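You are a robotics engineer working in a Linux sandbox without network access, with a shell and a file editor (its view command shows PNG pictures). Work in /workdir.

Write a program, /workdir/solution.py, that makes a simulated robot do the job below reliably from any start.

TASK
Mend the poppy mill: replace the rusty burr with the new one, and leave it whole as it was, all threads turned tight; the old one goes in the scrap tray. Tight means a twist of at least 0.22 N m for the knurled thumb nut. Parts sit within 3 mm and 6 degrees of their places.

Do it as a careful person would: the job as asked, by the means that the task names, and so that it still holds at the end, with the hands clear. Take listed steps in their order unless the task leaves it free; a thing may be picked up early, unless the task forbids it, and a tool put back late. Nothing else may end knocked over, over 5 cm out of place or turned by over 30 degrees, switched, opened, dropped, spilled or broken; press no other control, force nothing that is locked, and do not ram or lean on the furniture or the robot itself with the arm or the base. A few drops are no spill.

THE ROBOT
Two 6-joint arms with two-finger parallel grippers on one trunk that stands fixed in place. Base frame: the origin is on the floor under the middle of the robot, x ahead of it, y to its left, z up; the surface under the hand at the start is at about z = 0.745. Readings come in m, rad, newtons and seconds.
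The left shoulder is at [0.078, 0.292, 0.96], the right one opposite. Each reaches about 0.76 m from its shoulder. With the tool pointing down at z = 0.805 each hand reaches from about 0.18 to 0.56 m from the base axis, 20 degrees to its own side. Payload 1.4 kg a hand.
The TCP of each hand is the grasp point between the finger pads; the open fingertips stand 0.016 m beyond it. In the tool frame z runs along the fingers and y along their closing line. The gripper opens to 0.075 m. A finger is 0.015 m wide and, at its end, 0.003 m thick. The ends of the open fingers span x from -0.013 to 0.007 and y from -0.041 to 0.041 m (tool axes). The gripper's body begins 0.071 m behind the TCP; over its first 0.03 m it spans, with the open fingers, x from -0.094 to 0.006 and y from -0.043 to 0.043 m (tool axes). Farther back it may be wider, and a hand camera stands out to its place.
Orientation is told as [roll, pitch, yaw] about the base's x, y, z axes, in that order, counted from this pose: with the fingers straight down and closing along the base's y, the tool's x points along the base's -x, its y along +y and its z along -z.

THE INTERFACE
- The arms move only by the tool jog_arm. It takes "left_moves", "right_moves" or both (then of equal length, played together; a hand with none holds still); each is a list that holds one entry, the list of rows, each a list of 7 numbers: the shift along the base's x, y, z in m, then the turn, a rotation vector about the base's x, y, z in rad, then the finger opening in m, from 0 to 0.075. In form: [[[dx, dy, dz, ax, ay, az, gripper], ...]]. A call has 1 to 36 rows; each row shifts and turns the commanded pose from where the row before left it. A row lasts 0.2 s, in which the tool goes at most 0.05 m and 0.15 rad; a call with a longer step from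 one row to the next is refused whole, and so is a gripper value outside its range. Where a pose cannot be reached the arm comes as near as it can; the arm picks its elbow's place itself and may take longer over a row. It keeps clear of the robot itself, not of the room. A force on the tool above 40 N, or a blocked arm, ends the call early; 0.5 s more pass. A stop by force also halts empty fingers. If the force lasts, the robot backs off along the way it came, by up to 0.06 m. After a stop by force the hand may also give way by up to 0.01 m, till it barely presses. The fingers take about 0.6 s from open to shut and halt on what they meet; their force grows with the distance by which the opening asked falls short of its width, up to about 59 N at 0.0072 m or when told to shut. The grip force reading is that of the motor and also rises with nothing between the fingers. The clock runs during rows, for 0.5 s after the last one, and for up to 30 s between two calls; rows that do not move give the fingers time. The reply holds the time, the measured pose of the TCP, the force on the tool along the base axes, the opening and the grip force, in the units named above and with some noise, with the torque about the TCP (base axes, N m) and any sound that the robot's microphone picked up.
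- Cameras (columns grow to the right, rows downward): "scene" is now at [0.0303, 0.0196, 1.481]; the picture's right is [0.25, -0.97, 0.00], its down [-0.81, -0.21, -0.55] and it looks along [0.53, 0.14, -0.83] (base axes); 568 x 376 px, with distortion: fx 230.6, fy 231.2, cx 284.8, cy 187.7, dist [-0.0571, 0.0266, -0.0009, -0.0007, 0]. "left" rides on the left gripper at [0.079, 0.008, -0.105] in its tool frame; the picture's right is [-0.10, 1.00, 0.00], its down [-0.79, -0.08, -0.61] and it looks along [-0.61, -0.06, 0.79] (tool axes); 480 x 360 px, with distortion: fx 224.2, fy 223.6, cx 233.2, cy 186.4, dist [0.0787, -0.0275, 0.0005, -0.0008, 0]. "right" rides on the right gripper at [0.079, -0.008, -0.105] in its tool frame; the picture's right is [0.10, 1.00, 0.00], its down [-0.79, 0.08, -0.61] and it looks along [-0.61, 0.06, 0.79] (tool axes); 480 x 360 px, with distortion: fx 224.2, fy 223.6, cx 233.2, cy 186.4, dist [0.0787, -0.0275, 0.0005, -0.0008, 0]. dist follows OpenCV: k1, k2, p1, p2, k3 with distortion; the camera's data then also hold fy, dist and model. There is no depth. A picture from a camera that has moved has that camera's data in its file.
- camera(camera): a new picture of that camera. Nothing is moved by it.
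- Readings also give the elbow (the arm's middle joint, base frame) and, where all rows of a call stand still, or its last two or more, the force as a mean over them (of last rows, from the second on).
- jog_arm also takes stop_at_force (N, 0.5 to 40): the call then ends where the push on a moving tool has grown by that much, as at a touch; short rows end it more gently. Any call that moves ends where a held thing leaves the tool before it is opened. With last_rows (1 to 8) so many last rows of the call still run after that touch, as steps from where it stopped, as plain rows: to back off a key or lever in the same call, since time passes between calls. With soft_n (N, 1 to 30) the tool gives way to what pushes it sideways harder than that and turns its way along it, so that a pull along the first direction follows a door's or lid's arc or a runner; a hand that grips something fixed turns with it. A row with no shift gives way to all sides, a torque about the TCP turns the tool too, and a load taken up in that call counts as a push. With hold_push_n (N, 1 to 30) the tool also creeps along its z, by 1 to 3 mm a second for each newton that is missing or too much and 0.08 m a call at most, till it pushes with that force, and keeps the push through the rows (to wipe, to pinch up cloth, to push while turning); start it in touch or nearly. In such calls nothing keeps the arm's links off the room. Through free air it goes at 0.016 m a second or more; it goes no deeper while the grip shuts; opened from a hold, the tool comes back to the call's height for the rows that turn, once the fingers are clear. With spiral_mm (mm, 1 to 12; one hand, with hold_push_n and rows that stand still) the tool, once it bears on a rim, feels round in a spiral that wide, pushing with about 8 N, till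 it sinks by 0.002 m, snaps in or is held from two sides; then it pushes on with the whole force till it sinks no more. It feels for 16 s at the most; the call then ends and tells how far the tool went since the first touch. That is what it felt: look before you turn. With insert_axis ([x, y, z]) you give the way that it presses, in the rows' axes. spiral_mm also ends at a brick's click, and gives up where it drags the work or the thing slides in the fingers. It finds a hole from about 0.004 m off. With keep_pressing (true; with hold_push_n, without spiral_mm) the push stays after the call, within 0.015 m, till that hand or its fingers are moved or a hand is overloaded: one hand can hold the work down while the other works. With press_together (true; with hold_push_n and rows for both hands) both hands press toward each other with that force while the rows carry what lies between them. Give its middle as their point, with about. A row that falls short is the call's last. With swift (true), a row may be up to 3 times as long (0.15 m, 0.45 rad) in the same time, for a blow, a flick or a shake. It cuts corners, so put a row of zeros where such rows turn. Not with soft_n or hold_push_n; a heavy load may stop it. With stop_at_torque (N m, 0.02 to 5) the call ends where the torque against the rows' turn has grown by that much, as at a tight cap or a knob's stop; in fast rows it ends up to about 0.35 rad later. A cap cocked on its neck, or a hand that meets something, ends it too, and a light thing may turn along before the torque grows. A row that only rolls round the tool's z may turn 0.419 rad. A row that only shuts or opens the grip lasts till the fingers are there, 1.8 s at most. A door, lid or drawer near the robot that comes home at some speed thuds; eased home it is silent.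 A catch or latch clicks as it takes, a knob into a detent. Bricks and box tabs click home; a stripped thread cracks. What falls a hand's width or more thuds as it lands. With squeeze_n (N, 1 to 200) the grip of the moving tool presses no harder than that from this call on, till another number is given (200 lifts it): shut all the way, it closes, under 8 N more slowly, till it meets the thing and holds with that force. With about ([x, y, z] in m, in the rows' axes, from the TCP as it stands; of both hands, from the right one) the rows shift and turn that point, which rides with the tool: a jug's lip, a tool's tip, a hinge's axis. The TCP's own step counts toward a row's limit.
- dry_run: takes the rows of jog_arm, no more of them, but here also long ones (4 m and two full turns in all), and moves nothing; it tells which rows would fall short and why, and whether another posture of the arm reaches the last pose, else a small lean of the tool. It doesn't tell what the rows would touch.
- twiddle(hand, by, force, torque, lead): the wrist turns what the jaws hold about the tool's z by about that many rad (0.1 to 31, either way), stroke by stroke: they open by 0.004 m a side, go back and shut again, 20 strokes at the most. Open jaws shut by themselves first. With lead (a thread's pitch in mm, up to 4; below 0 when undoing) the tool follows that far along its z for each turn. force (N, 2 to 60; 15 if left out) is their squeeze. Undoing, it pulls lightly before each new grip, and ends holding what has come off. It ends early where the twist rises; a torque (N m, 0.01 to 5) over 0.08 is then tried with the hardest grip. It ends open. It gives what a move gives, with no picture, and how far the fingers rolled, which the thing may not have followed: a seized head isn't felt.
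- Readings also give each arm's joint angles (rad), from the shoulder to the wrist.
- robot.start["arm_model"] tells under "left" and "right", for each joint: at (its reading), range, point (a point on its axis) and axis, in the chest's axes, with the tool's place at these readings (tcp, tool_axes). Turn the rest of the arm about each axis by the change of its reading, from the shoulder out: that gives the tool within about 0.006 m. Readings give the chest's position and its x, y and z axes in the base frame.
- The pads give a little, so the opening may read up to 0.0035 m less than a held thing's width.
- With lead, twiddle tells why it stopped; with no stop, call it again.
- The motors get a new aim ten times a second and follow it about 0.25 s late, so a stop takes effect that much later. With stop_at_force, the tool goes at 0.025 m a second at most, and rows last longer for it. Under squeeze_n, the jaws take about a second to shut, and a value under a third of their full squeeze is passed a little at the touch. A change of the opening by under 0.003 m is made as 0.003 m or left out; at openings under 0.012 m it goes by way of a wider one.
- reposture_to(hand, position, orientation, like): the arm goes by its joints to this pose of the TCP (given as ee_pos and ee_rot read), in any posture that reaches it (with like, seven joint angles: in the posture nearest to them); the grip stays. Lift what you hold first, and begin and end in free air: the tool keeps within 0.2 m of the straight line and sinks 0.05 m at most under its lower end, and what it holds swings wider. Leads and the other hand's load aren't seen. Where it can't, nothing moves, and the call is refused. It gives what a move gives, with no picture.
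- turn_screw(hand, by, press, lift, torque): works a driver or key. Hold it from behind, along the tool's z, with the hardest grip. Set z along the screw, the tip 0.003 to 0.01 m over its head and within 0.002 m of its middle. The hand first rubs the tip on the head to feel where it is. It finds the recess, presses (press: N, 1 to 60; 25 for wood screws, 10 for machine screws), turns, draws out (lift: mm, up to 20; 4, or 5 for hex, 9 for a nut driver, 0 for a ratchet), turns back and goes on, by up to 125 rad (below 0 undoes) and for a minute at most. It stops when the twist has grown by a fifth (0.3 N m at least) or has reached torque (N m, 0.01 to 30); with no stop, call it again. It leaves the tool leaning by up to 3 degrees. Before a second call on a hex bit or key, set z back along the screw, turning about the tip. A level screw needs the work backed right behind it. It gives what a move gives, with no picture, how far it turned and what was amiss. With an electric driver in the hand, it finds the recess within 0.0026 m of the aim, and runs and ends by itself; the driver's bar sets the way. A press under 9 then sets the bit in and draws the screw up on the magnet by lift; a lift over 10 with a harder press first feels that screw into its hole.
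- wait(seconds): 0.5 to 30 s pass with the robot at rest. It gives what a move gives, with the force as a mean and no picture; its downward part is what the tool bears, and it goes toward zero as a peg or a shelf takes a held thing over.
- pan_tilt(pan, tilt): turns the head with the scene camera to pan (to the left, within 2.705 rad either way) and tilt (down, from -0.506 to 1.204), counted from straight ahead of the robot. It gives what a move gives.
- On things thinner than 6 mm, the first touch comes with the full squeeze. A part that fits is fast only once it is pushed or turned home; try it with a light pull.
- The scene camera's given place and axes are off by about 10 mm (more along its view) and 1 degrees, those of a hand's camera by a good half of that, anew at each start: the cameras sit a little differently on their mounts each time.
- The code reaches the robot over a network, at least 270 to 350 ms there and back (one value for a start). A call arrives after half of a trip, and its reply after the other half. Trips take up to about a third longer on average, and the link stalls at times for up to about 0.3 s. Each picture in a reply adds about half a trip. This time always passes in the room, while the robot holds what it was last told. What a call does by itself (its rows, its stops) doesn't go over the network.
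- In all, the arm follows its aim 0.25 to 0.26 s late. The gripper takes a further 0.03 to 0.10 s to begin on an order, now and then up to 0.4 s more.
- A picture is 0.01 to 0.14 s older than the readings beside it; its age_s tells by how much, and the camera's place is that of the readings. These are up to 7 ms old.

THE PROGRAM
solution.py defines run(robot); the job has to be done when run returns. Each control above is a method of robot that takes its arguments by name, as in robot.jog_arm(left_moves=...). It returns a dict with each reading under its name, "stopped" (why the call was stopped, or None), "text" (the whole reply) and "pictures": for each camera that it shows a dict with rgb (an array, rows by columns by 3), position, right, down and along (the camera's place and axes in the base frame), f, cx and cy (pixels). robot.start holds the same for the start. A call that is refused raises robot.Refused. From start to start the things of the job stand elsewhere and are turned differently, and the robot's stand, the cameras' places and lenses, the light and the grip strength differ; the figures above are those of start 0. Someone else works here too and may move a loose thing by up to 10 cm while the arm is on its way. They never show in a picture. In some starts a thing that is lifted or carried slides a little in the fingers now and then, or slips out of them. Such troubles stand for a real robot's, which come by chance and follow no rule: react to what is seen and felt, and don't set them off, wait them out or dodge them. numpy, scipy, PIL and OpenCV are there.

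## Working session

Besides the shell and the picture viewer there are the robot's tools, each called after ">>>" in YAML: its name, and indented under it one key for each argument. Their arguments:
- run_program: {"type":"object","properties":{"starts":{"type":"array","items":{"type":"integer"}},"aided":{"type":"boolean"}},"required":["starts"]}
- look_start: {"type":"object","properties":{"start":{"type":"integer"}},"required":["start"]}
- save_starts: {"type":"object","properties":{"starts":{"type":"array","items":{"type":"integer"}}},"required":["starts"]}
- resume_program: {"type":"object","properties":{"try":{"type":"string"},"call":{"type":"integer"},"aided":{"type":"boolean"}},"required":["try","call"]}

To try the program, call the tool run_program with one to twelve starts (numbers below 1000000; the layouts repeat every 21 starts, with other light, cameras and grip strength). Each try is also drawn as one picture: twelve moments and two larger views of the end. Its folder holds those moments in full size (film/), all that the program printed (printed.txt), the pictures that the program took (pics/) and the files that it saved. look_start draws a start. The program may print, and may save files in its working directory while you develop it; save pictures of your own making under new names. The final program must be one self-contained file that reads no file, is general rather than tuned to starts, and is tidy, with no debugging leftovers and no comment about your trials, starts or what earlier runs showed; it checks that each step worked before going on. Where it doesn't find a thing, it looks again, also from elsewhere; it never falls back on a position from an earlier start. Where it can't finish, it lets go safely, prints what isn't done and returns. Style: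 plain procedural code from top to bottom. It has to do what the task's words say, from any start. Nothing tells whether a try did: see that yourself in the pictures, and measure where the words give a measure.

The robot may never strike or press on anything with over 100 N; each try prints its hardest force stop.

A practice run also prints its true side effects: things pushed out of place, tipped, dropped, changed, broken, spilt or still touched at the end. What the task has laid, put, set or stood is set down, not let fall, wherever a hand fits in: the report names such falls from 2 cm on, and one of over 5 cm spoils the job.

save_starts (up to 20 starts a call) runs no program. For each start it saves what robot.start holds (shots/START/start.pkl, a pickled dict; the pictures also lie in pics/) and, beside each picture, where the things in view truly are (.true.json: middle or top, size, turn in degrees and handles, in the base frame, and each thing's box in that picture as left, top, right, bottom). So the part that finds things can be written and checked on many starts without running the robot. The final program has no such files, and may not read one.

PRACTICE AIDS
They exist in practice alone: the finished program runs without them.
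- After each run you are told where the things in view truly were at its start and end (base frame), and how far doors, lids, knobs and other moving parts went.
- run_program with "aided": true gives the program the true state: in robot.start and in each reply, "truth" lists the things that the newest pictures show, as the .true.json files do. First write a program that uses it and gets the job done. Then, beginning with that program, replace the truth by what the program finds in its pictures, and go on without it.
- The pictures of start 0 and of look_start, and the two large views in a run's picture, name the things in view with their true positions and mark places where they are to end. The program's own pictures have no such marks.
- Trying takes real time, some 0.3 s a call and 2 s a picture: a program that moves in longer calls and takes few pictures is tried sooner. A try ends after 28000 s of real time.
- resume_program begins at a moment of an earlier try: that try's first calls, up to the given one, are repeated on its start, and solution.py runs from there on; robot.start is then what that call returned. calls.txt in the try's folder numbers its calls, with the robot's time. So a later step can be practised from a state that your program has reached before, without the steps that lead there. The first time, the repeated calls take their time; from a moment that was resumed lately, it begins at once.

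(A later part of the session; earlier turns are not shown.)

```bash
cd /workdir && python margins.py 041; grep -h "robot's body" runs/*/log.txt | cut -c1-220 | sort | uniq -c | sort -rn | head; grep -l "robot's body" runs/*/log.txt; python - <<'E'
import pickle
s=pickle.load(open('shots/0/start.pkl','rb')); m=s['arm_model']['right']
for k in m: print(k,m[k])
E
```

```text
041_start25   axle new1 run1 hop1 col1 nut1 cap2 | mill min 0.75 F0 | table min 0.76 F1 | heldF 0 graspF 0 camF 0 yaw0 0 pins 4 rock 1 | tw [('0.56', '0.55')] {'snap', 'pop'}
041_start27   axle new1 run1 hop2 col1 nut1 cap3 | mill min 0.62 F0 | table min 0.68 F0 | heldF 0 graspF 0 camF 0 yaw0 0 pins 4 rock 2 | tw [('0.49', '0.44')] {'snap', 'pop'}
041_start28   axle new1 run1 hop1 col1 nut1 cap1 | mill min 0.70 F0 | table min 0.75 F3 | heldF 0 graspF 0 camF 0 yaw0 0 pins 4 rock 1 | tw [('0.40', '0.4')] {'snap', 'pop'}
041_start31   axle new1 run1 hop1 col1 nut1 cap1 | mill min 0.73 F0 | table min 0.77 F0 | heldF 1 graspF 0 camF 0 yaw0 0 pins 4 rock 1 | tw [('0.47', '0.46')] {'snap', 'pop'}
041_start33   axle  | mill min 0.81 F0 | table min 0.81 F0 | heldF 0 graspF 0 camF 0 yaw0 0 pins 0 rock 0 | tw [] {'pop'}
041_start34   axle new1 run1 hop1 col1 nut2 cap1 | mill min 0.70 F0 | table min 0.70 F1 | heldF 0 graspF 0 camF 0 yaw0 0 pins 4 rock 1 | tw [('0.43', '0.43')] {'snap', 'pop'}
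041_start35   axle new1 run1 hop2 col1 nut1 cap1 | mill min 0.74 F0 | table min 0.71 F0 | heldF 0 graspF 0 camF 0 yaw0 0 pins 4 rock 1 | tw [('0.45', '0.47')] {'snap', 'pop'}
041_start36   axle new2 run1 hop1 col1 nut1 cap2 | mill min 0.74 F0 | table min 0.64 F0 | heldF 0 graspF 0 camF 0 yaw0 0 pins 4 rock 1 | tw [('0.42', '0.47')] {'snap', 'pop'}
041_start37   axle new1 new1 run1 hop1 col1 nut1 cap2 | mill min 0.73 F0 | table min 0.74 F0 | heldF 0 graspF 0 camF 0 yaw0 0 pins 4 rock 1 | tw [('0.54', '0.68')] {'thud ', 'snap', 'pop'}
041_start38   axle new2 run1 hop1 col2 nut1 nut3 | mill min 0.68 F0 | table min 0.75 F0 | heldF 0 graspF 0 camF 0 yaw0 0 pins 4 rock 0 | tw [('0.11', '0.05')] {'thud ', 'pop'}
041_start39   axle new4 run1 hop1 col1 nut1 cap2 | mill min 0.67 F0 | table min 0.73 F0 | heldF 1 graspF 0 camF 0 yaw0 0 pins 4 rock 1 | tw [('0.42', '0.46')] {'snap', 'pop'}
041_start40   axle new1 run1 hop1 col1 nut1 cap2 | mill min 0.69 F0 | table min 0.82 F0 | heldF 0 graspF 0 camF 0 yaw0 0 pins 4 rock 1 | tw [('0.44', '0.46')] {'snap', 'pop'}
      1 341 602.2          !! left hand out of reach, approached as far as the arm can: row 9 (row 9: the arm would meet the robot's body; short by 0.003 m and 0.0 rad)
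      1 338 596.4          !! left hand out of reach, approached as far as the arm can: row 1 (row 1: the arm would meet the robot's body; short by 0.026 m and 0.052 rad)
      1 337 595.4          !! left hand out of reach, approached as far as the arm can: row 1 (row 1: the arm would meet the robot's body; short by 0.047 m and 0.105 rad)
      1 336 594.4          !! left hand out of reach, approached as far as the arm can: row 1 (row 1: the arm would meet the robot's body; short by 0.047 m and 0.105 rad)
      1 335 593.3          !! left hand out of reach, approached as far as the arm can: row 1 (row 1: the arm would meet the robot's body; short by 0.043 m and 0.087 rad)
      1 334 592.2          !! left hand out of reach, approached as far as the arm can: row 1 (row 1: the arm would meet the robot's body; short by 0.032 m and 0.052 rad)
      1 330 584.4          !! left hand out of reach, approached as far as the arm can: row 5 (row 5: the arm would meet the robot's body; short by 0.013 m and 0.017 rad)
      1 328 581.7          !! left hand out of reach, approached as far as the arm can: row 10 (row 10: the arm would meet the robot's body; short by 0.05 m and 0.017 rad)
      1 325 574.8          !! left hand out of reach, approached as far as the arm can: row 2 (row 2: the arm would meet the robot's body; short by 0.037 m and 0.087 rad)
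      1 324 573.5          !! left hand out of reach, approached as far as the arm can: row 1 (row 1: the arm would meet the robot's body; short by 0.047 m and 0.105 rad)
runs/024_start2/log.txt
runs/026_start0/log.txt
runs/034_start2/log.txt
runs/037_start3/log.txt
runs/041_start33/log.txt
at [0.00471, 0.46461, 0.0, 1.63415, 1.03777, 1.56242, -0.00995]
range [[-2.58309, 3.01942], [-1.53589, 2.05949], [0.0, 0.0], [0.03491, 3.05433], [-1.53589, 1.53589], [0.03491, 3.10669], [-2.05949, 2.05949]]
point [[0.06, -0.3, -0.0409], [0.08, -0.2999, 0.0], [0.08, -0.2999, 0.0], [0.1983, -0.2993, 0.236], [0.4402, -0.2982, 0.1644], [0.48, -0.298, 0.0906], [0.4407, -0.2979, 0.0551]]
axis [[0.0, 0.0, 1.0], [-0.0048, 1.0, 0.0], [0.0, 0.0, 0.0], [-0.0048, 1.0, 0.0], [-0.0048, 1.0, 0.0], [-1.0, -0.0048, -0.0051], [0.0051, 0.0083, -1.0]]
slides [False, False, False, False, False, False, False]
tcp [0.3974, -0.2974, -0.0761]
tool_axes [[-0.9999, -0.0148, -0.0052], [-0.0148, 0.9999, 0.0083], [0.0051, 0.0083, -1.0]]
```

```bash
cd /workdir && export OMP_NUM_THREADS=1 && python - <<'E'
import dev,cv2,numpy as np
R=dev.records('runs/041_start38')
ims=[]
for n in (402,419,422,429):
    r=dev.unpack(R[n][2]); im=r['pictures']['left']['rgb']; t=[t for t in r['truth'] if t['name']=='knurled thumb nut'][0]
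    print(n,{k:t[k] for k in t if k!='name'})
    b=t['box']; b=b['left'] if isinstance(b,dict) else b
    cx,cy=int((b[0]+b[2])/2),int((b[1]+b[3])/2)
    ims.append(cv2.resize(im[max(cy-45,0):max(cy-45,0)+90,cx-45:cx+45],(450,450),interpolation=cv2.INTER_CUBIC))
cv2.imwrite('v/a.png',np.hstack(ims)[...,::-1])
E
grep -h -A3 "> slide_home nut" runs/0{34,37,41}_*/log.txt | grep "push 8" | sed 's/.*z=//' | tr '\n' ';'
```

```text
402 {'centre': [0.341, 0.169, 0.752], 'size': [0.036, 0.034, 0.014], 'yaw': -22.0, 'tilt': 0, 'foot_top_z': [0.745, 0.759]}
136.0 F=7.3;135.8 F=6.6;137.4 F=5.8;137.6 F=6.2;136.0 F=5.8;135.6 F=5.8;136.3 F=4.7;136.1 F=4.8;135.7 F=4.4;135.6 F=5.9;137.6 F=4.1;137.5 F=6.5;137.9 F=10.0;137.5 F=3.9;137.0 F=6.2;137.1 F=6.7;136.2 F=3.8;136.3 F=5.2;137.5 F=5.9;137.5 F=6.6;137.8 F=6.2;137.6 F=6.6;136.6 F=6.4;136.3 F=5.3;136.6 F=5.6;136.1 F=5.7;136.0 F=6.0;137.8 F=6.1;137.3 F=5.6;137.0 F=6.8;136.5 F=6.7;136.6 F=10.9;135.9 F=7.8;135.6 F=7.2;137.3 F=4.6;137.2 F=2.9;136.2 F=5.5;136.1 F=6.1;137.2 F=6.3;136.4 F=5.6;135.8 F=3.9;135.7 F=5.0;135.5 F=5.5;135.2 F=4.6;136.4 F=5.3;136.3 F=5.6;138.8 F=4.7;138.6 F=6.5;136.6 F=3.7;136.7 F=5.5;126.2 F=5.6;137.1 F=5.8;137.0 F=5.5;137.1 F=4.4;137.0 F=5.1;Traceback (most recent call last):
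  File "<stdin>", line 7, in <module>
KeyError: 'box'
```

View /workdir/v/a.png

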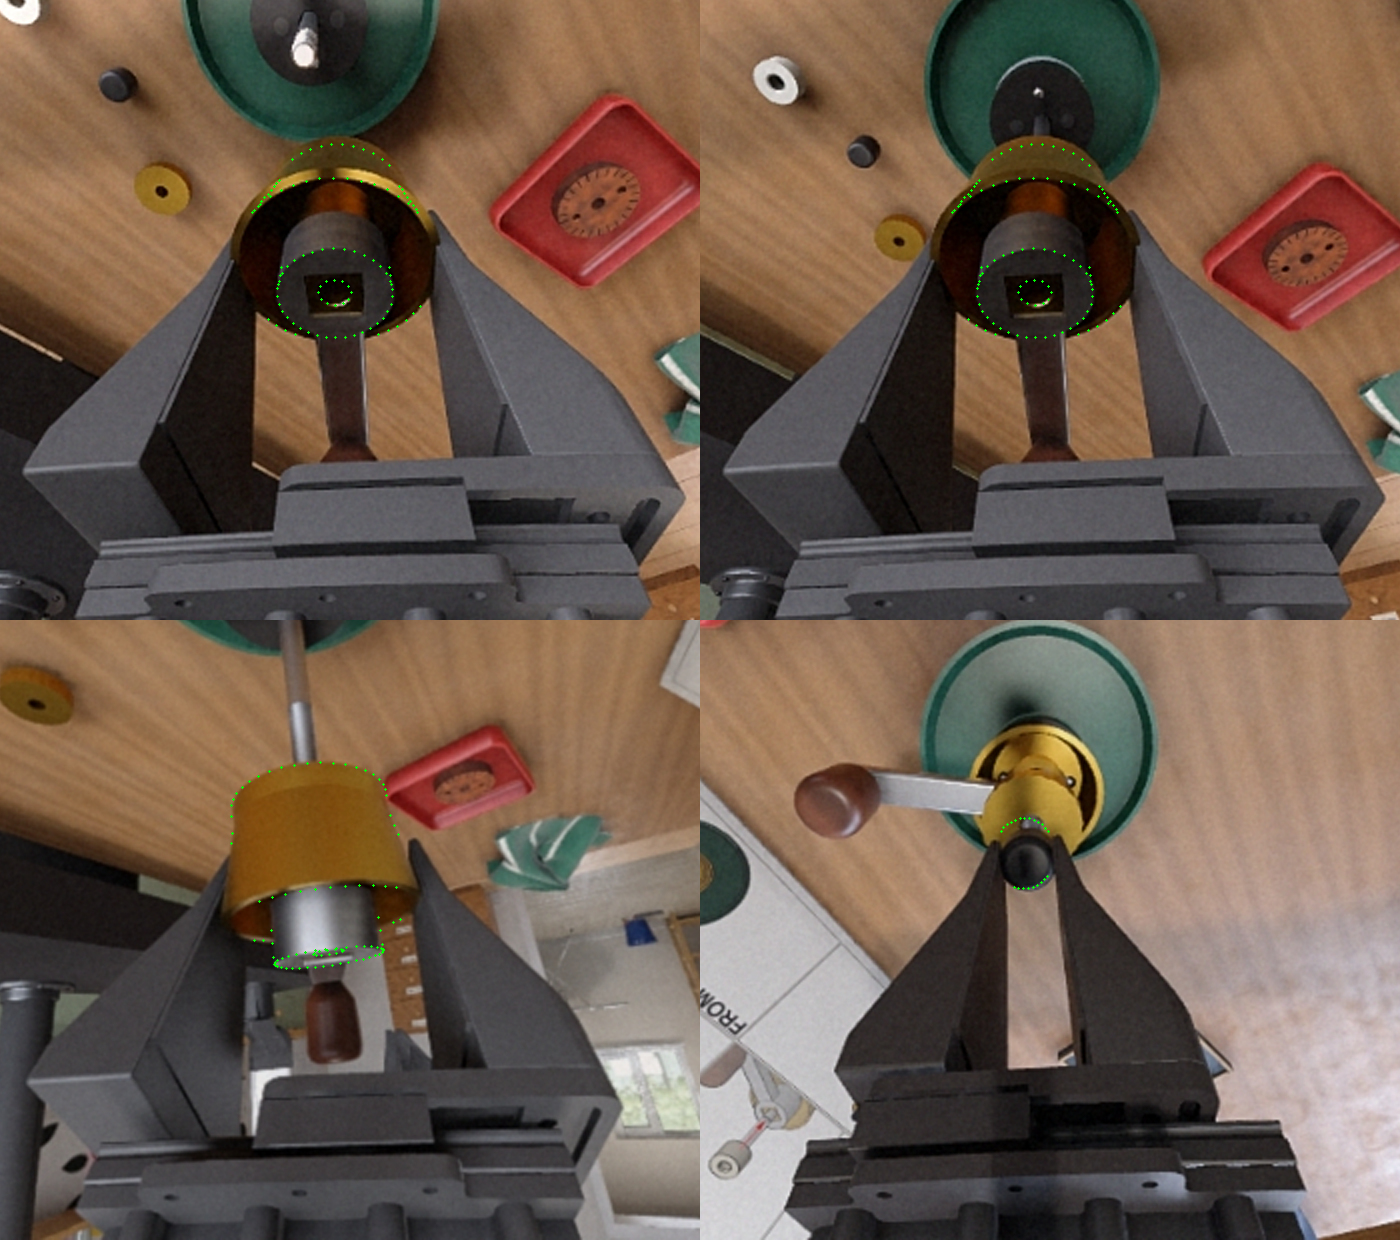

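```bash
cd /workdir && export OMP_NUM_THREADS=1 && python - <<'E'
import dev,cv2,numpy as np
sol=dev.load()
R=dev.records('runs/041_start38')
ims=[]
for n in (402,419,422,429):
    r=dev.unpack(R[n][2]); p=r['pictures']['left']; im=p['rgb']; t=[t for t in r['truth'] if t['name']=='knurled thumb nut'][0]
    cx,cy=sol.pixels(sol.make_view(p),np.array(t['centre'])-[0,0,.745]).astype(int)
    ims.append(cv2.resize(im[max(cy-60,0):max(cy-60,0)+120,cx-60:cx+60],(480,480),interpolation=cv2.INTER_CUBIC))
cv2.imwrite('v/b.png',np.hstack(ims)[...,::-1])
E
```

```text
(no output)
```

View /workdir/v/b.png

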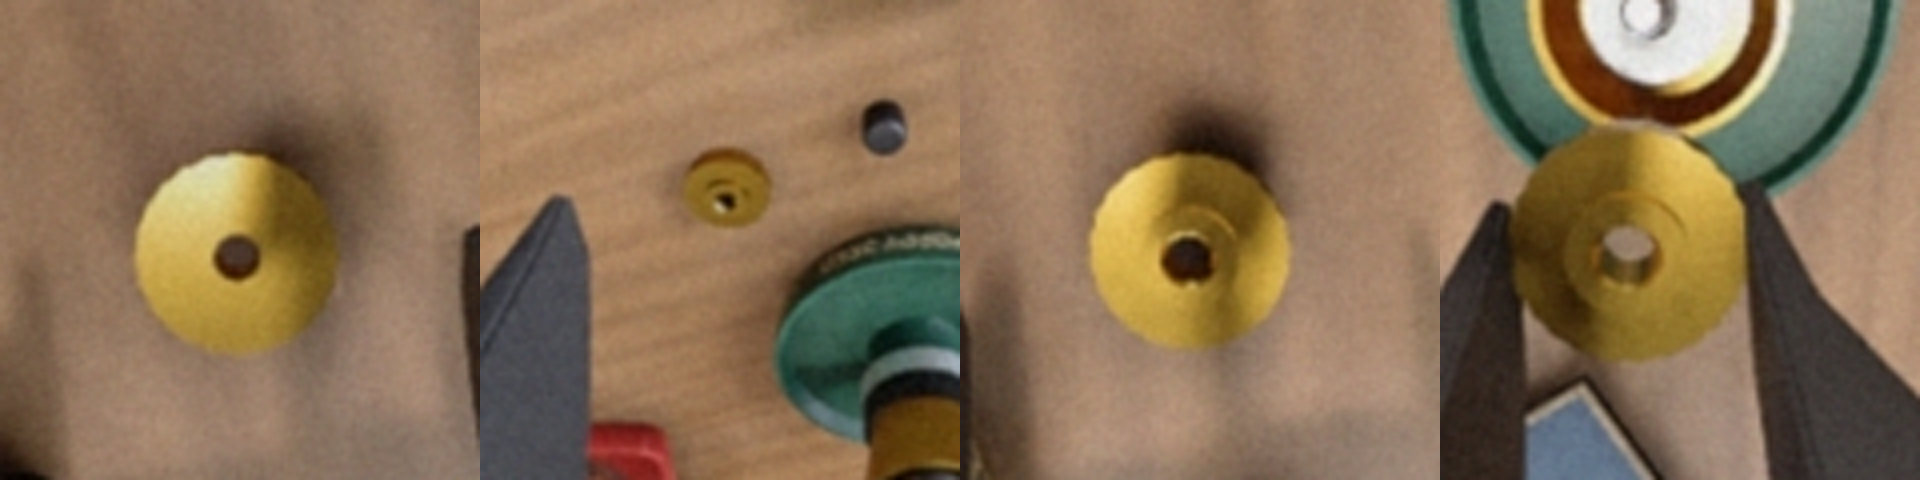

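```bash
cd /workdir && cat > probe.py <<'E'
import numpy as np,pickle,time
def main(sol,r):
    sol.set_up(r); W=sol.world; live=r.live; rng=np.random.default_rng(int(abs(r.start['right_ee_pos'][0])*1e6)+int(time.time())%1000); out=[]; t=time.time()
    hand=sol.hand_points(.075)
    while time.time()-t<330:
        arm=(W.left,W.right)[rng.integers(2)]
        p=np.array([rng.uniform(.17,.34),arm.side*rng.uniform(-.17,.52),rng.uniform(.005,.25)])
        yaw=sol.bearing(arm,p)+np.radians(rng.uniform(-115,115)*rng.choice([1,.4])); lean=np.radians(rng.uniform(-30,42))
        R=sol.attitude(yaw,lean); q,room=sol.joints_for(arm,p,R)
        if room<.01 or not -.01<sol.room_to_body(arm,q,hand)<.09: continue
        p0,R0,_=sol.forward(arm,arm.command); rows=[]
        for s in np.linspace(0,1,7)[1:]:
            qq=arm.command+(q-arm.command)*s
            p1,R1,_=sol.forward(arm,qq); rows.append(np.r_[p1-p0,sol.turn_of(R1@R0.T),.075].tolist()); p0,R0=p1,R1
        try: text=live.dry_run(**{arm.name+'_moves':[rows]})['text']
        except live.Refused as e: text='REFUSED '+str(e)
        out.append(dict(arm=arm.name,q=q,p=p0,R=R0,text=text,room=sol.room_to_body(arm,q,hand),yaw=yaw-sol.bearing(arm,p),lean=lean,grip=p))
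    pickle.dump(out,open('probe.pkl','wb')); print(len(out))
E
./go.sh "main=probe.main" "import probe"; cat solution.py
```

```text
import sys
sys.path.insert(0,'/workdir')
import dev
import probe
def run(robot):
    dev.run(robot,main=probe.main)
```

>>> run_program:
  starts: [0,1,12,33]
  aided: true

```text
start 0: the program ran to its end; ended at 191 s after 561 calls; force stops 0; side effects: none; picture: runs/042_start0/film.png
truly, at the start (base frame, m): poppy mill foot middle [0.441, 0.165, 0.821], turned -83.0 degrees; new burr middle [0.528, 0.369, 0.757], turned -105.0 degrees; dark runner middle [0.441, 0.165, 0.809], turned -83.0 degrees; brass hopper middle [0.441, 0.165, 0.837], turned -83.0 degrees; mill crank middle [0.445, 0.131, 0.868], turned -83.0 degrees; thrust collar middle [0.441, 0.165, 0.867], turned -83.0 degrees; knurled thumb nut middle [0.441, 0.165, 0.88], turned -83.0 degrees; axle cap middle [0.441, 0.165, 0.896], turned -83.0 degrees; rusty burr middle [0.441, 0.165, 0.793], turned -83.0 degrees; scrap top [0.543, -0.088, 0.749], turned -113.0 degrees; serviette middle [0.544, -0.363, 0.766], its own corners [[0.512, -0.341, 0.746], [0.521, -0.447, 0.746], [0.634, -0.363, 0.757], [0.534, -0.266, 0.746]], 22% lying open; scrap tray middle [0.543, -0.088, 0.756], turned -113.0 degrees; spares board middle [0.528, 0.369, 0.75], turned -105.0 degrees
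truly, at the end (base frame, m): poppy mill foot middle [0.441, 0.165, 0.821], turned -83.0 degrees; new burr middle [0.528, 0.369, 0.757], turned -105.0 degrees; dark runner middle [0.441, 0.165, 0.809], turned -83.0 degrees; brass hopper middle [0.441, 0.165, 0.837], turned -83.0 degrees; mill crank middle [0.445, 0.131, 0.868], turned -83.0 degrees; thrust collar middle [0.441, 0.165, 0.867], turned -83.0 degrees; knurled thumb nut middle [0.441, 0.165, 0.88], turned -83.0 degrees; axle cap middle [0.441, 0.165, 0.896], turned -83.0 degrees; rusty burr middle [0.441, 0.165, 0.793], turned -83.0 degrees; scrap top [0.543, -0.088, 0.749], turned -113.0 degrees; serviette middle [0.544, -0.363, 0.766], its own corners [[0.512, -0.341, 0.746], [0.521, -0.447, 0.746], [0.634, -0.363, 0.757], [0.534, -0.266, 0.746]], 22% lying open; scrap tray middle [0.543, -0.088, 0.756], turned -113.0 degrees; spares board middle [0.528, 0.369, 0.75], turned -105.0 degrees
561
calls 0 t 0.0 real 331

start 1: the program ran to its end; ended at 203 s after 516 calls; force stops 0; side effects: none; picture: runs/042_start1/film.png
truly, at the start (base frame, m): poppy mill foot middle [0.456, 0.171, 0.821], turned -109.0 degrees; new burr middle [0.5, 0.398, 0.757], turned -30.0 degrees; dark runner middle [0.456, 0.171, 0.809], turned -109.0 degrees; brass hopper middle [0.456, 0.171, 0.837], turned -109.0 degrees; mill crank middle [0.445, 0.14, 0.868], turned -109.0 degrees; thrust collar middle [0.456, 0.171, 0.867], turned -109.0 degrees; knurled thumb nut middle [0.456, 0.171, 0.88], turned -109.0 degrees; axle cap middle [0.456, 0.171, 0.896], turned -109.0 degrees; rusty burr middle [0.456, 0.171, 0.793], turned -109.0 degrees; scrap top [0.504, -0.092, 0.749], turned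 -102.0 degrees; serviette middle [0.544, -0.363, 0.766], its own corners [[0.512, -0.341, 0.746], [0.521, -0.447, 0.746], [0.634, -0.363, 0.757], [0.534, -0.266, 0.746]], 22% lying open; scrap tray middle [0.504, -0.092, 0.756], turned -102.0 degrees; spares board middle [0.527, 0.38, 0.75], turned -79.0 degrees
truly, at the end (base frame, m): poppy mill foot middle [0.456, 0.171, 0.821], turned -109.0 degrees; new burr middle [0.5, 0.398, 0.757], turned -30.0 degrees; dark runner middle [0.456, 0.171, 0.809], turned -109.0 degrees; brass hopper middle [0.456, 0.171, 0.837], turned -109.0 degrees; mill crank middle [0.445, 0.14, 0.868], turned -109.0 degrees; thrust collar middle [0.456, 0.171, 0.867], turned -109.0 degrees; knurled thumb nut middle [0.456, 0.171, 0.88], turned -109.0 degrees; axle cap middle [0.456, 0.171, 0.896], turned -109.0 degrees; rusty burr middle [0.456, 0.171, 0.793], turned -109.0 degrees; scrap top [0.504, -0.092, 0.749], turned -102.0 degrees; serviette middle [0.544, -0.363, 0.766], its own corners [[0.512, -0.341, 0.746], [0.521, -0.447, 0.746], [0.634, -0.363, 0.757], [0.534, -0.266, 0.746]], 22% lying open; scrap tray middle [0.504, -0.092, 0.756], turned -102.0 degrees; spares board middle [0.527, 0.38, 0.75], turned -79.0 degrees
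516
calls 0 t 0.0 real 330

start 12: the program ran to its end; ended at 185 s after 539 calls; force stops 0; side effects: none; picture: runs/042_start12/film.png
truly, at the start (base frame, m): poppy mill foot middle [0.44, -0.034, 0.821], turned -52.0 degrees; new burr middle [0.54, 0.156, 0.757], turned -119.0 degrees; dark runner middle [0.44, -0.034, 0.809], turned -52.0 degrees; brass hopper middle [0.44, -0.034, 0.837], turned -52.0 degrees; mill crank middle [0.461, -0.06, 0.868], turned -52.0 degrees; thrust collar middle [0.44, -0.034, 0.867], turned -52.0 degrees; knurled thumb nut middle [0.44, -0.034, 0.88], turned -52.0 degrees; axle cap middle [0.44, -0.034, 0.896], turned -52.0 degrees; rusty burr middle [0.44, -0.034, 0.793], turned -52.0 degrees; scrap top [0.558, -0.236, 0.749], turned -73.0 degrees; scrap tray middle [0.558, -0.236, 0.756], turned -73.0 degrees; spares board middle [0.527, 0.182, 0.75], turned -99.0 degrees; serviette middle [0.544, -0.513, 0.766], its own corners [[0.512, -0.491, 0.746], [0.52, -0.598, 0.746], [0.634, -0.513, 0.757], [0.534, -0.416, 0.746]], 22% lying open
truly, at the end (base frame, m): poppy mill foot middle [0.44, -0.034, 0.821], turned -52.0 degrees; new burr middle [0.54, 0.156, 0.757], turned -119.0 degrees; dark runner middle [0.44, -0.034, 0.809], turned -52.0 degrees; brass hopper middle [0.44, -0.034, 0.837], turned -52.0 degrees; mill crank middle [0.461, -0.06, 0.868], turned -52.0 degrees; thrust collar middle [0.44, -0.034, 0.867], turned -52.0 degrees; knurled thumb nut middle [0.44, -0.034, 0.88], turned -52.0 degrees; axle cap middle [0.44, -0.034, 0.896], turned -52.0 degrees; rusty burr middle [0.44, -0.034, 0.793], turned -52.0 degrees; scrap top [0.558, -0.236, 0.749], turned -73.0 degrees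; scrap tray middle [0.558, -0.236, 0.756], turned -73.0 degrees; spares board middle [0.527, 0.182, 0.75], turned -99.0 degrees; serviette middle [0.544, -0.513, 0.766], its own corners [[0.512, -0.491, 0.746], [0.52, -0.598, 0.746], [0.634, -0.513, 0.757], [0.534, -0.416, 0.746]], 22% lying open
539
calls 0 t 0.0 real 331

start 33: the program ran to its end; ended at 188 s after 497 calls; force stops 0; side effects: none; picture: runs/042_start33/film.png
truly, at the start (base frame, m): poppy mill foot middle [0.44, -0.034, 0.821], turned -52.0 degrees; new burr middle [0.54, 0.156, 0.757], turned -119.0 degrees; dark runner middle [0.44, -0.034, 0.809], turned -52.0 degrees; brass hopper middle [0.44, -0.034, 0.837], turned -52.0 degrees; mill crank middle [0.461, -0.06, 0.868], turned -52.0 degrees; thrust collar middle [0.44, -0.034, 0.867], turned -52.0 degrees; knurled thumb nut middle [0.44, -0.034, 0.88], turned -52.0 degrees; axle cap middle [0.44, -0.034, 0.896], turned -52.0 degrees; rusty burr middle [0.44, -0.034, 0.793], turned -52.0 degrees; scrap top [0.558, -0.236, 0.749], turned -73.0 degrees; scrap tray middle [0.558, -0.236, 0.756], turned -73.0 degrees; spares board middle [0.527, 0.182, 0.75], turned -99.0 degrees
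truly, at the end (base frame, m): poppy mill foot middle [0.44, -0.034, 0.821], turned -52.0 degrees; new burr middle [0.54, 0.156, 0.757], turned -119.0 degrees; dark runner middle [0.44, -0.034, 0.809], turned -52.0 degrees; brass hopper middle [0.44, -0.034, 0.837], turned -52.0 degrees; mill crank middle [0.461, -0.06, 0.868], turned -52.0 degrees; thrust collar middle [0.44, -0.034, 0.867], turned -52.0 degrees; knurled thumb nut middle [0.44, -0.034, 0.88], turned -52.0 degrees; axle cap middle [0.44, -0.034, 0.896], turned -52.0 degrees; rusty burr middle [0.44, -0.034, 0.793], turned -52.0 degrees; scrap top [0.558, -0.236, 0.749], turned -73.0 degrees; scrap tray middle [0.558, -0.236, 0.756], turned -73.0 degrees; spares board middle [0.527, 0.182, 0.75], turned -99.0 degrees
497
calls 0 t 0.0 real 331
```

```bash
cd /workdir && export OMP_NUM_THREADS=1 && python - <<'E'
import pickle,glob,collections,re,numpy as np
D=[dict(o,run=f) for f in sorted(glob.glob('runs/042*/probe.pkl')) for o in pickle.load(open(f,'rb'))]
c=collections.Counter(re.sub(r'[-\d.]+','#',o['text'])[:200] for o in D)
for k,v in c.most_common(8): print(v,repr(k))
print([o['text'] for o in D if 'body' in o['text']][:2])
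E
```

```text
1800 'every row is in reach'
42 'right hand would fall short: row #, # (row #: the arm would meet the other arm; short by # m and # rad; no clear posture reaches the last pose from here; it does with the tool turned by [#, #, #] rad '
41 'right hand would fall short: row #, #, # (row #: the arm would meet the other arm; short by # m and # rad; no clear posture reaches the last pose from here; it does with the tool turned by [#, #, #] r'
37 'right hand would fall short: row # (row #: the arm would meet the other arm; short by # m and # rad; no clear posture reaches the last pose from here; it does with the tool turned by [#, #, #] rad abo'
33 'right hand would fall short: row #, #, #, # (row #: the arm would meet the other arm; short by # m and # rad; no clear posture reaches the last pose from here; it does with the tool turned by [#, #, #'
21 "left hand would fall short: row # (row #: the arm would meet the robot's body; short by # m and # rad; no clear posture reaches the last pose from here; it does with the tool turned by [#, #, #] rad a"
20 'right hand would fall short: row #, #, #, #, # (row #: the arm would meet the other arm; short by # m and # rad; no clear posture reaches the last pose from here; it does with the tool turned by [#, #'
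18 'right hand would fall short: row #, #, #, # (row #: the arm would meet the other arm; short by # m and # rad; no clear posture reaches the last pose from here)'
["left hand would fall short: row 6 (row 6: the arm would meet the robot's body; short by 0.016 m and 0.035 rad; no clear posture reaches the last pose from here)", "left hand would fall short: row 6 (row 6: the arm would meet the robot's body; short by 0.004 m and 0.035 rad; no clear posture reaches the last pose from here)"]
```

```bash
cd /workdir && export OMP_NUM_THREADS=1 && python - <<'E'
import pickle,glob,collections,re,numpy as np,dev
sol=dev.load(); np.set_printoptions(precision=0,suppress=True)
D=[dict(o,run=f) for f in sorted(glob.glob('runs/042*/probe.pkl')) for o in pickle.load(open(f,'rb'))]
D=[o for o in D if 'other arm' not in o['text']]
hand=sol.hand_points(.075)
for o in D:
    s=1 if o['arm']=='left' else -1
    o['pts']=(o['p']+(sol.GRIP_POINT+hand)@o['R'].T)*[1,s,1]
    o['bad']='body' in o['text']
    o['cam']=(o['p']+o['R']@[.079,.008*s,-.105])*[1,s,1]
    o['wrist']=(o['p']+o['R']@[.043,0,-.166])*[1,s,1]
print(len(D),sum(o['bad'] for o in D),sum(not o['bad'] and 'every' not in o['text'] for o in D))
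for o in sorted(D,key=lambda o:o['room']):
    if o['bad']: print(o['run'][14:17],o['arm'][0],'room %.0f'%(o['room']*1e3),'grip',o['grip']*1e3,'yaw %.0f lean %.0f'%(np.degrees(o['yaw']),np.degrees(o['lean'])),'cam',o['cam']*1e3,'wr',o['wrist']*1e3,re.findall(r'short: row ([\d, ]+).*short by (\S+)',o['text']))
E
```

```text
1844 44 0
0/p r room -10 grip [ 202. -152.   39.] yaw 11 lean -18 cam [189. 188. 177.] wr [211. 139. 224.] [('6 ', '0.005')]
12/ l room -10 grip [268. -41.  20.] yaw -97 lean -1 cam [342. -18. 146.] wr [305. -25. 206.] [('6 ', '0.025')]
0/p r room -9 grip [ 205. -150.  183.] yaw -2 lean 37 cam [116. 247. 228.] wr [104. 247. 298.] [('6 ', '0.017')]
12/ l room -9 grip [316.  62.  36.] yaw 34 lean 39 cam [187.  89.  81.] wr [175.  84. 151.] [('6 ', '0.019')]
0/p r room -9 grip [224.  67.  51.] yaw 20 lean 35 cam [223.  61. 106.] wr [214.  68. 176.] [('6 ', '0.007')]
33/ l room -9 grip [222. 342. 179.] yaw 12 lean 31 cam [106. 293. 237.] wr [108. 286. 308.] [('6 ', '0.031')]
1/p r room -9 grip [190. -34. 111.] yaw 23 lean 24 cam [193. 152. 187.] wr [184. 145. 257.] [('6 ', '0.015')]
0/p l room -8 grip [197. 138.  95.] yaw -23 lean 11 cam [175. 236. 193.] wr [174. 212. 260.] [('6 ', '0.013')]
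33/ l room -7 grip [306. 105.  21.] yaw 34 lean 28 cam [186. 121.  90.] wr [187. 114. 161.] [('6 ', '0.018')]
0/p r room -6 grip [ 173. -331.  109.] yaw -13 lean -7 cam [113. 308. 235.] wr [155. 321. 291.] [('6 ', '0.032')]
0/p r room -6 grip [ 296. -113.   26.] yaw -79 lean 42 cam [190.  29.  64.] wr [184.  15. 134.] [('6 ', '0.005')]
1/p l room -6 grip [177. 319. 101.] yaw -43 lean -27 cam [167. 335. 242.] wr [212. 296. 280.] [('6 ', '0.018')]
33/ r room -5 grip [ 223. -321.  180.] yaw -6 lean 23 cam [106. 302. 254.] wr [116. 297. 325.] [('6 ', '0.021')]
12/ l room -4 grip [199. 351.  99.] yaw 50 lean 4 cam [163. 273. 210.] wr [180. 300. 273.] [('6 ', '0.008')]
1/p r room -4 grip [ 189. -409.  103.] yaw -12 lean -6 cam [143. 361. 227.] wr [174. 389. 285.] [('6 ', '0.01')]
12/ l room -4 grip [198. 203. 128.] yaw 8 lean 11 cam [113. 255. 227.] wr [130. 237. 294.] [('6 ', '0.018')]
12/ l room -4 grip [199. 284.  69.] yaw -46 lean -6 cam [166. 341. 193.] wr [185. 303. 251.] [('6 ', '0.009')]
0/p l room -3 grip [176. 390.  72.] yaw -64 lean -10 cam [127. 422. 201.] wr [165. 395. 255.] [('6 ', '0.016')]
12/ r room -3 grip [ 195. -396.   65.] yaw -14 lean -13 cam [157. 363. 198.] wr [194. 395. 249.] [('6 ', '0.006')]
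0/p l room -3 grip [208. 387.  94.] yaw 84 lean -5 cam [229. 322. 218.] wr [219. 363. 276.] [('6 ', '0.006')]
12/ r room -2 grip [ 208. -183.   76.] yaw 34 lean -8 cam [197. 244. 203.] wr [202. 200. 259.] [('6 ', '0.003')]
12/ r room -2 grip [ 180. -393.   70.] yaw 7 lean -28 cam [163. 392. 212.] wr [218. 416. 249.] [('6 ', '0.012')]
33/ r room -1 grip [ 181. -221.  138.] yaw 1 lean -1 cam [121. 271. 255.] wr [146. 245. 316.] [('6 ', '0.01')]
33/ l room -1 grip [200. 179. 193.] yaw -10 lean 35 cam [124. 286. 241.] wr [113. 286. 311.] [('6 ', '0.016')]
1/p l room 1 grip [192. 388. 118.] yaw 17 lean -2 cam [139. 336. 237.] wr [169. 360. 297.] [('6 ', '0.004')]
33/ l room 2 grip [206. 165.  96.] yaw -47 lean 4 cam [213. 253. 206.] wr [205. 222. 270.] [('6 ', '0.003')]
0/p l room 3 grip [ 177. -152.  105.] yaw 92 lean -15 cam [ 130. -157.  250.] wr [ 180. -148.  300.] [('6 ', '0.003')]
1/p l room 4 grip [177.  31.  85.] yaw 82 lean -21 cam [142.  30. 226.] wr [197.  38. 271.] [('6 ', '0.008')]
33/ l room 4 grip [178. 254. 143.] yaw 83 lean 28 cam [113. 149. 208.] wr [121. 148. 279.] [('6 ', '0.01')]
0/p l room 5 grip [173. 426.  73.] yaw -56 lean -19 cam [137. 439. 210.] wr [189. 424. 257.] [('6 ', '0.004')]
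12/ r room 6 grip [ 185. -275.   76.] yaw -38 lean -26 cam [163. 272. 216.] wr [219. 291. 256.] [('6 ', '0.004')]
0/p l room 7 grip [201. 401. 100.] yaw 82 lean 38 cam [256. 279. 143.] wr [266. 275. 214.] [('6 ', '0.004')]
0/p l room 8 grip [175.  77.  98.] yaw 70 lean -29 cam [161.  83. 242.] wr [222.  84. 279.] [('6 ', '0.003')]
1/p r room 13 grip [ 205. -150.  184.] yaw 10 lean 38 cam [137. 264. 226.] wr [125. 268. 296.] [('6 ', '0.01')]
12/ l room 13 grip [233. 221. 140.] yaw -6 lean 24 cam [135. 288. 213.] wr [137. 277. 284.] [('6 ', '0.024')]
0/p r room 14 grip [ 258. -306.  207.] yaw -7 lean 37 cam [127. 293. 251.] wr [119. 283. 322.] [('6 ', '0.005')]
33/ r room 17 grip [ 253. -272.  160.] yaw 11 lean 32 cam [136. 321. 216.] wr [131. 314. 287.] [('6 ', '0.023')]
0/p l room 18 grip [185. 305. 154.] yaw -68 lean 31 cam [140. 424. 214.] wr [132. 420. 284.] [('6 ', '0.018')]
33/ l room 19 grip [214. 375. 118.] yaw -5 lean 6 cam [127. 349. 225.] wr [157. 352. 290.] [('6 ', '0.009')]
33/ l room 23 grip [249. 256. 142.] yaw -10 lean 24 cam [143. 309. 215.] wr [146. 299. 286.] [('6 ', '0.019')]
0/p l room 28 grip [264. 365. 185.] yaw 6 lean 34 cam [142. 320. 236.] wr [141. 311. 307.] [('6 ', '0.006')]
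1/p r room 30 grip [ 208. -340.   69.] yaw 12 lean -1 cam [131. 344. 187.] wr [168. 338. 247.] [('6 ', '0.008')]
0/p r room 32 grip [ 236. -415.  176.] yaw -16 lean 35 cam [145. 322. 226.] wr [147. 312. 296.] [('6 ', '0.008')]
33/ r room 33 grip [ 186. -354.  152.] yaw -71 lean 38 cam [188. 221. 194.] wr [196. 213. 265.] [('6 ', '0.006')]
```

```bash
cd /workdir && export OMP_NUM_THREADS=1 && python - <<'E'
import pickle,glob,collections,re,numpy as np,dev
sol=dev.load(); np.set_printoptions(precision=0,suppress=True)
D=[dict(o,run=f) for f in sorted(glob.glob('runs/042*/probe.pkl')) for o in pickle.load(open(f,'rb'))]
D=[o for o in D if 'other arm' not in o['text'] and o['room']>0]
hand=sol.hand_points(.075)
P=np.array([(o['p']+(sol.GRIP_POINT+hand)@o['R'].T)*[1,1 if o['arm']=='left' else -1,1] for o in D]); bad=np.array(['body' in o['text'] for o in D]); room=np.array([o['room'] for o in D])
res=[]
for xs in (.04,.06,.08):
  for zs in (.15,.175,.2,.215):
    for kind in('ball','cyl'):
        d=np.linalg.norm(P-[xs,.3,zs],axis=2).min(1) if kind=='ball' else np.maximum(np.linalg.norm(P[...,:2]-[xs,.3],axis=2),P[...,2]-zs).min(1)
        b=bad&(room>.008); r=d[b].max(); res.append(((d[~bad]<=r).sum(),kind,xs,zs,round(r,3),np.sort(d[b])[-5:]*1e3))
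for x in sorted(res,key=lambda x:x[0])[:6]: print(x)
print(len(D),bad.sum(), 'room<8mm',(room<.008).sum(),(bad&(room<.008)).sum())
_,kind,xs,zs,r,_=min(res,key=lambda x:x[0])
d=np.linalg.norm(P-[xs,.3,zs],axis=2).min(1) if kind=='ball' else np.maximum(np.linalg.norm(P[...,:2]-[xs,.3],axis=2),P[...,2]-zs).min(1)
for i in np.flatnonzero(bad): print(round(room[i]*1e3),round(d[i]*1e3),P[i][np.argmin(P[i][:,0]-np.where(P[i][:,2]<.135,.156,.075))]*1e3)
E
```

```text
(np.int64(13), 'cyl', 0.08, 0.215, np.float64(0.035), array([29., 29., 33., 35., 35.]))
(np.int64(15), 'cyl', 0.08, 0.175, np.float64(0.047), array([41., 41., 42., 44., 47.]))
(np.int64(17), 'ball', 0.06, 0.215, np.float64(0.058), array([49., 51., 56., 56., 58.]))
(np.int64(19), 'ball', 0.04, 0.215, np.float64(0.075), array([68., 70., 73., 75., 75.]))
(np.int64(19), 'cyl', 0.06, 0.2, np.float64(0.055), array([48., 48., 49., 55., 55.]))
(np.int64(19), 'ball', 0.08, 0.215, np.float64(0.043), array([33., 33., 37., 39., 43.]))
1713 20 room<8mm 120 9
7 79 [163. 392. 129.]
28 33 [103. 325. 242.]
14 26 [ 89. 307. 256.]
8 182 [164. 114. 101.]
18 23 [ 93. 440. 222.]
3 387 [ 159. -120.  114.]
5 106 [161. 389.  72.]
32 29 [107. 309. 231.]
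4 214 [160.  65.  87.]
1 39 [157. 410. 128.]
13 29 [ 88. 272. 230.]
30 29 [105. 363. 162.]
13 23 [ 88. 273. 226.]
6 51 [162. 306.  76.]
19 35 [ 94. 358. 247.]
4 33 [ 79. 129. 219.]
2 99 [158. 174. 131.]
33 35 [108. 387. 266.]
17 12 [ 92. 298. 224.]
23 21 [ 98. 289. 227.]
```

```bash
cd /workdir && export OMP_NUM_THREADS=1 && cat mkstate.py; ls runs/041_start38/*.pkl | tr '\n' ' '; ls runs/041_start33/*.pkl | tr '\n' ' '; cat > /tmp/e8.py <<'E'
import sys; sys.path.insert(0,'/workdir')
from ed import *
rep('''SHOULDER_FRONT = 0.075
''','''SHOULDER_FRONT = 0.075
SHOULDER_RADIUS = 0.05
''')
func('room_to_body','''
def room_to_body(arm, q, hand):
    """How far the hand is from the robot's own stand and shoulder, as the robot reckons it."""
    p, R, _ = forward(arm, q)
    points = p + (GRIP_POINT + hand) @ R.T
    in_front = points[:, 0] - np.where(points[:, 2] < STAND_TOP, STAND_FRONT, SHOULDER_FRONT)
    beside = norm((points - arm.point[1])[:, :2], axis=1) - SHOULDER_RADIUS
    return min(in_front.min(), beside.min()) - world.body_margin
''')
rep('''        if stopped:
            read(world.robot.wait(seconds=1.0))
''','''        if stopped:
            world.body_margin += 0.008 * ("robot's body" in reply["text"])
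            read(world.robot.wait(seconds=1.0))
''')
rep('''    """Do a step, up to six times. Tells whether it worked."""
''','''    """Do a step, up to six times. Tells whether it worked."""
    world.body_margin = 0.0
''')
rep('''def put_on(part):
''','''def roll_nut_over():
    """Turn the held nut over on the table, in two quarter turns of the hand. In between it stands
    on its rim, with an open finger on each side."""
    arm, nut = world.left, world.nut
    forth, back = 39 * DEG, -43 * DEG
    spot, yaw = first(((spot, yaw) for spot, yaw in parking(arm, nut, nut.p)
                       if len(list(attitudes(arm, nut, spot, [(yaw, forth), (yaw, back)]))) == 2), "turn the nut over")
    set_down(arm, spot, yaw)
    grip = nut.p + NUT_GRIP * UP
    for height, lean in ((nut.width / 2, back), (NUT_GRIP, -forth)):
        go(arm, grip + 0.01 * UP, attitude(yaw, forth))
        reach_down(arm, grip, attitude(yaw, forth), 2 * MM)
        if not grasp(arm, nut):
            raise Trouble("the nut cannot be turned over")
        go(arm, grip + 0.025 * UP, arm.R, step=0.015, free=False)
        go(arm, grip + 0.025 * UP, attitude(yaw, lean))
        go(arm, np.r_[grip[:2], height - MM], attitude(yaw, lean), step=0.008, push=2.5)
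        press(arm, 5)
        release(arm, "table", arm.p * [1, 1, 0])
        grip = nut.p + (nut.width / 2 + 0.003) * UP - 0.005 * heading(yaw)
    go(arm, arm.p + 0.04 * UP, attitude(yaw, -20 * DEG))
    find_on_table(arm, nut)


def put_on(part):
''')
rep('''    """Put a part on the mill. One that has slipped down the axle is gripped there and set home."""
''','''    """Put a part on the mill. One that has slipped down the axle is gripped there and set home.
    A nut that sinks past the start of its thread is upside down."""
''')
rep('''    slide_home(part, seat)
    release(arm, "mill"''','''    slide_home(part, seat)
    if part is world.nut and part.p[2] < seat - 0.005:
        lift_clear(part, yaw_of(arm.R))
        roll_nut_over()
        raise Trouble("the nut was upside down")
    release(arm, "mill"''')
E
python /tmp/e8.py; grep -n "attempt\|body_margin" mock.py dev.py
```

```text
"""mkstate.py RUN STATE N INDEX: the state at the recover() that follows call N"""
import sys,dev,replay
run,at,n,index=sys.argv[1],*map(int,sys.argv[2:5])
def patch(sol,r):
    rec=sol.recover
    def g():
        if r.n>=n: dev.save_state(sol,r,index,f'{dev.folder(run)}/state_{r.n}.pkl'); raise dev.End(f'saved {r.n}')
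        rec()
    sol.recover=g
replay.replay(run,at,own=True,patch=patch)
runs/041_start38/rec.pkl runs/041_start38/state_0.pkl runs/041_start38/state_127.pkl runs/041_start38/state_142.pkl runs/041_start38/state_15.pkl runs/041_start38/state_162.pkl runs/041_start38/state_180.pkl runs/041_start38/state_198.pkl runs/041_start38/state_230.pkl runs/041_start38/state_298.pkl runs/041_start38/state_30.pkl runs/041_start38/state_324.pkl runs/041_start38/state_365.pkl runs/041_start38/state_400.pkl runs/041_start38/state_461.pkl runs/041_start33/rec.pkl runs/041_start33/state_0.pkl runs/041_start33/state_134.pkl runs/041_start33/state_149.pkl runs/041_start33/state_15.pkl runs/041_start33/state_169.pkl runs/041_start33/state_186.pkl runs/041_start33/state_209.pkl runs/041_start33/state_34.pkl dev.py:75:    hooks.install(sol,r,f,draw,stop,data); plan,attempt=sol.plan,sol.attempt; count=[first]
dev.py:79:        r.log('=== step',count[0]); count[0]+=1; return attempt(step,parts)
dev.py:80:    sol.attempt=counted; sol.plan=lambda:plan()[first:]
```

```bash
cd /workdir && export OMP_NUM_THREADS=1 && sed -i "s/    if not hasattr(W,'cap_fast')/    W.body_margin=0.\n    if not hasattr(W,'cap_fast')/" dev.py && python mkstate.py 041_start38 400 409 12 | tail -3; grep -n "sol\.\(plan\|run\|set_up\)\|step(" mock.py; sed -i "s/'find_on_axle'\([,)]\)/'find_on_axle','roll_nut_over'\1/" hooks.py; tail -3 hooks.py | cut -c1-400
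```

```text
409 Trouble: the nut slipped out of the fingers.
End saved 409
12:    sol.set_up(R); bias=np.r_[rng.normal(0,.012,2),0]; true={}
76:    for f,parts,words in sol.plan():
    wrap('grasp',lambda o,arm,part:log('grasp',o,'w=%.1f'%(arm.width*1000)))
    wrap('twist',lambda o,arm:log('twist %.2f'%o,'Tz',r.last['left_ft_torque'][2]))
    for n in('survey','calibrate','pull_off','park','set_down','unscrew','scrap_rusty_burr','pick_up','put_on','fetch','thread_on','slide_home','screw_down','find_on_table','find_from_head','recover','finish','take_off','find_mill','find_fallen','find_on_axle','roll_nut_over','grip_on_mill','loosen','try_on_pins','empty_hand','let_go','reach_down','rock'): wrap(n,enter=True)
```

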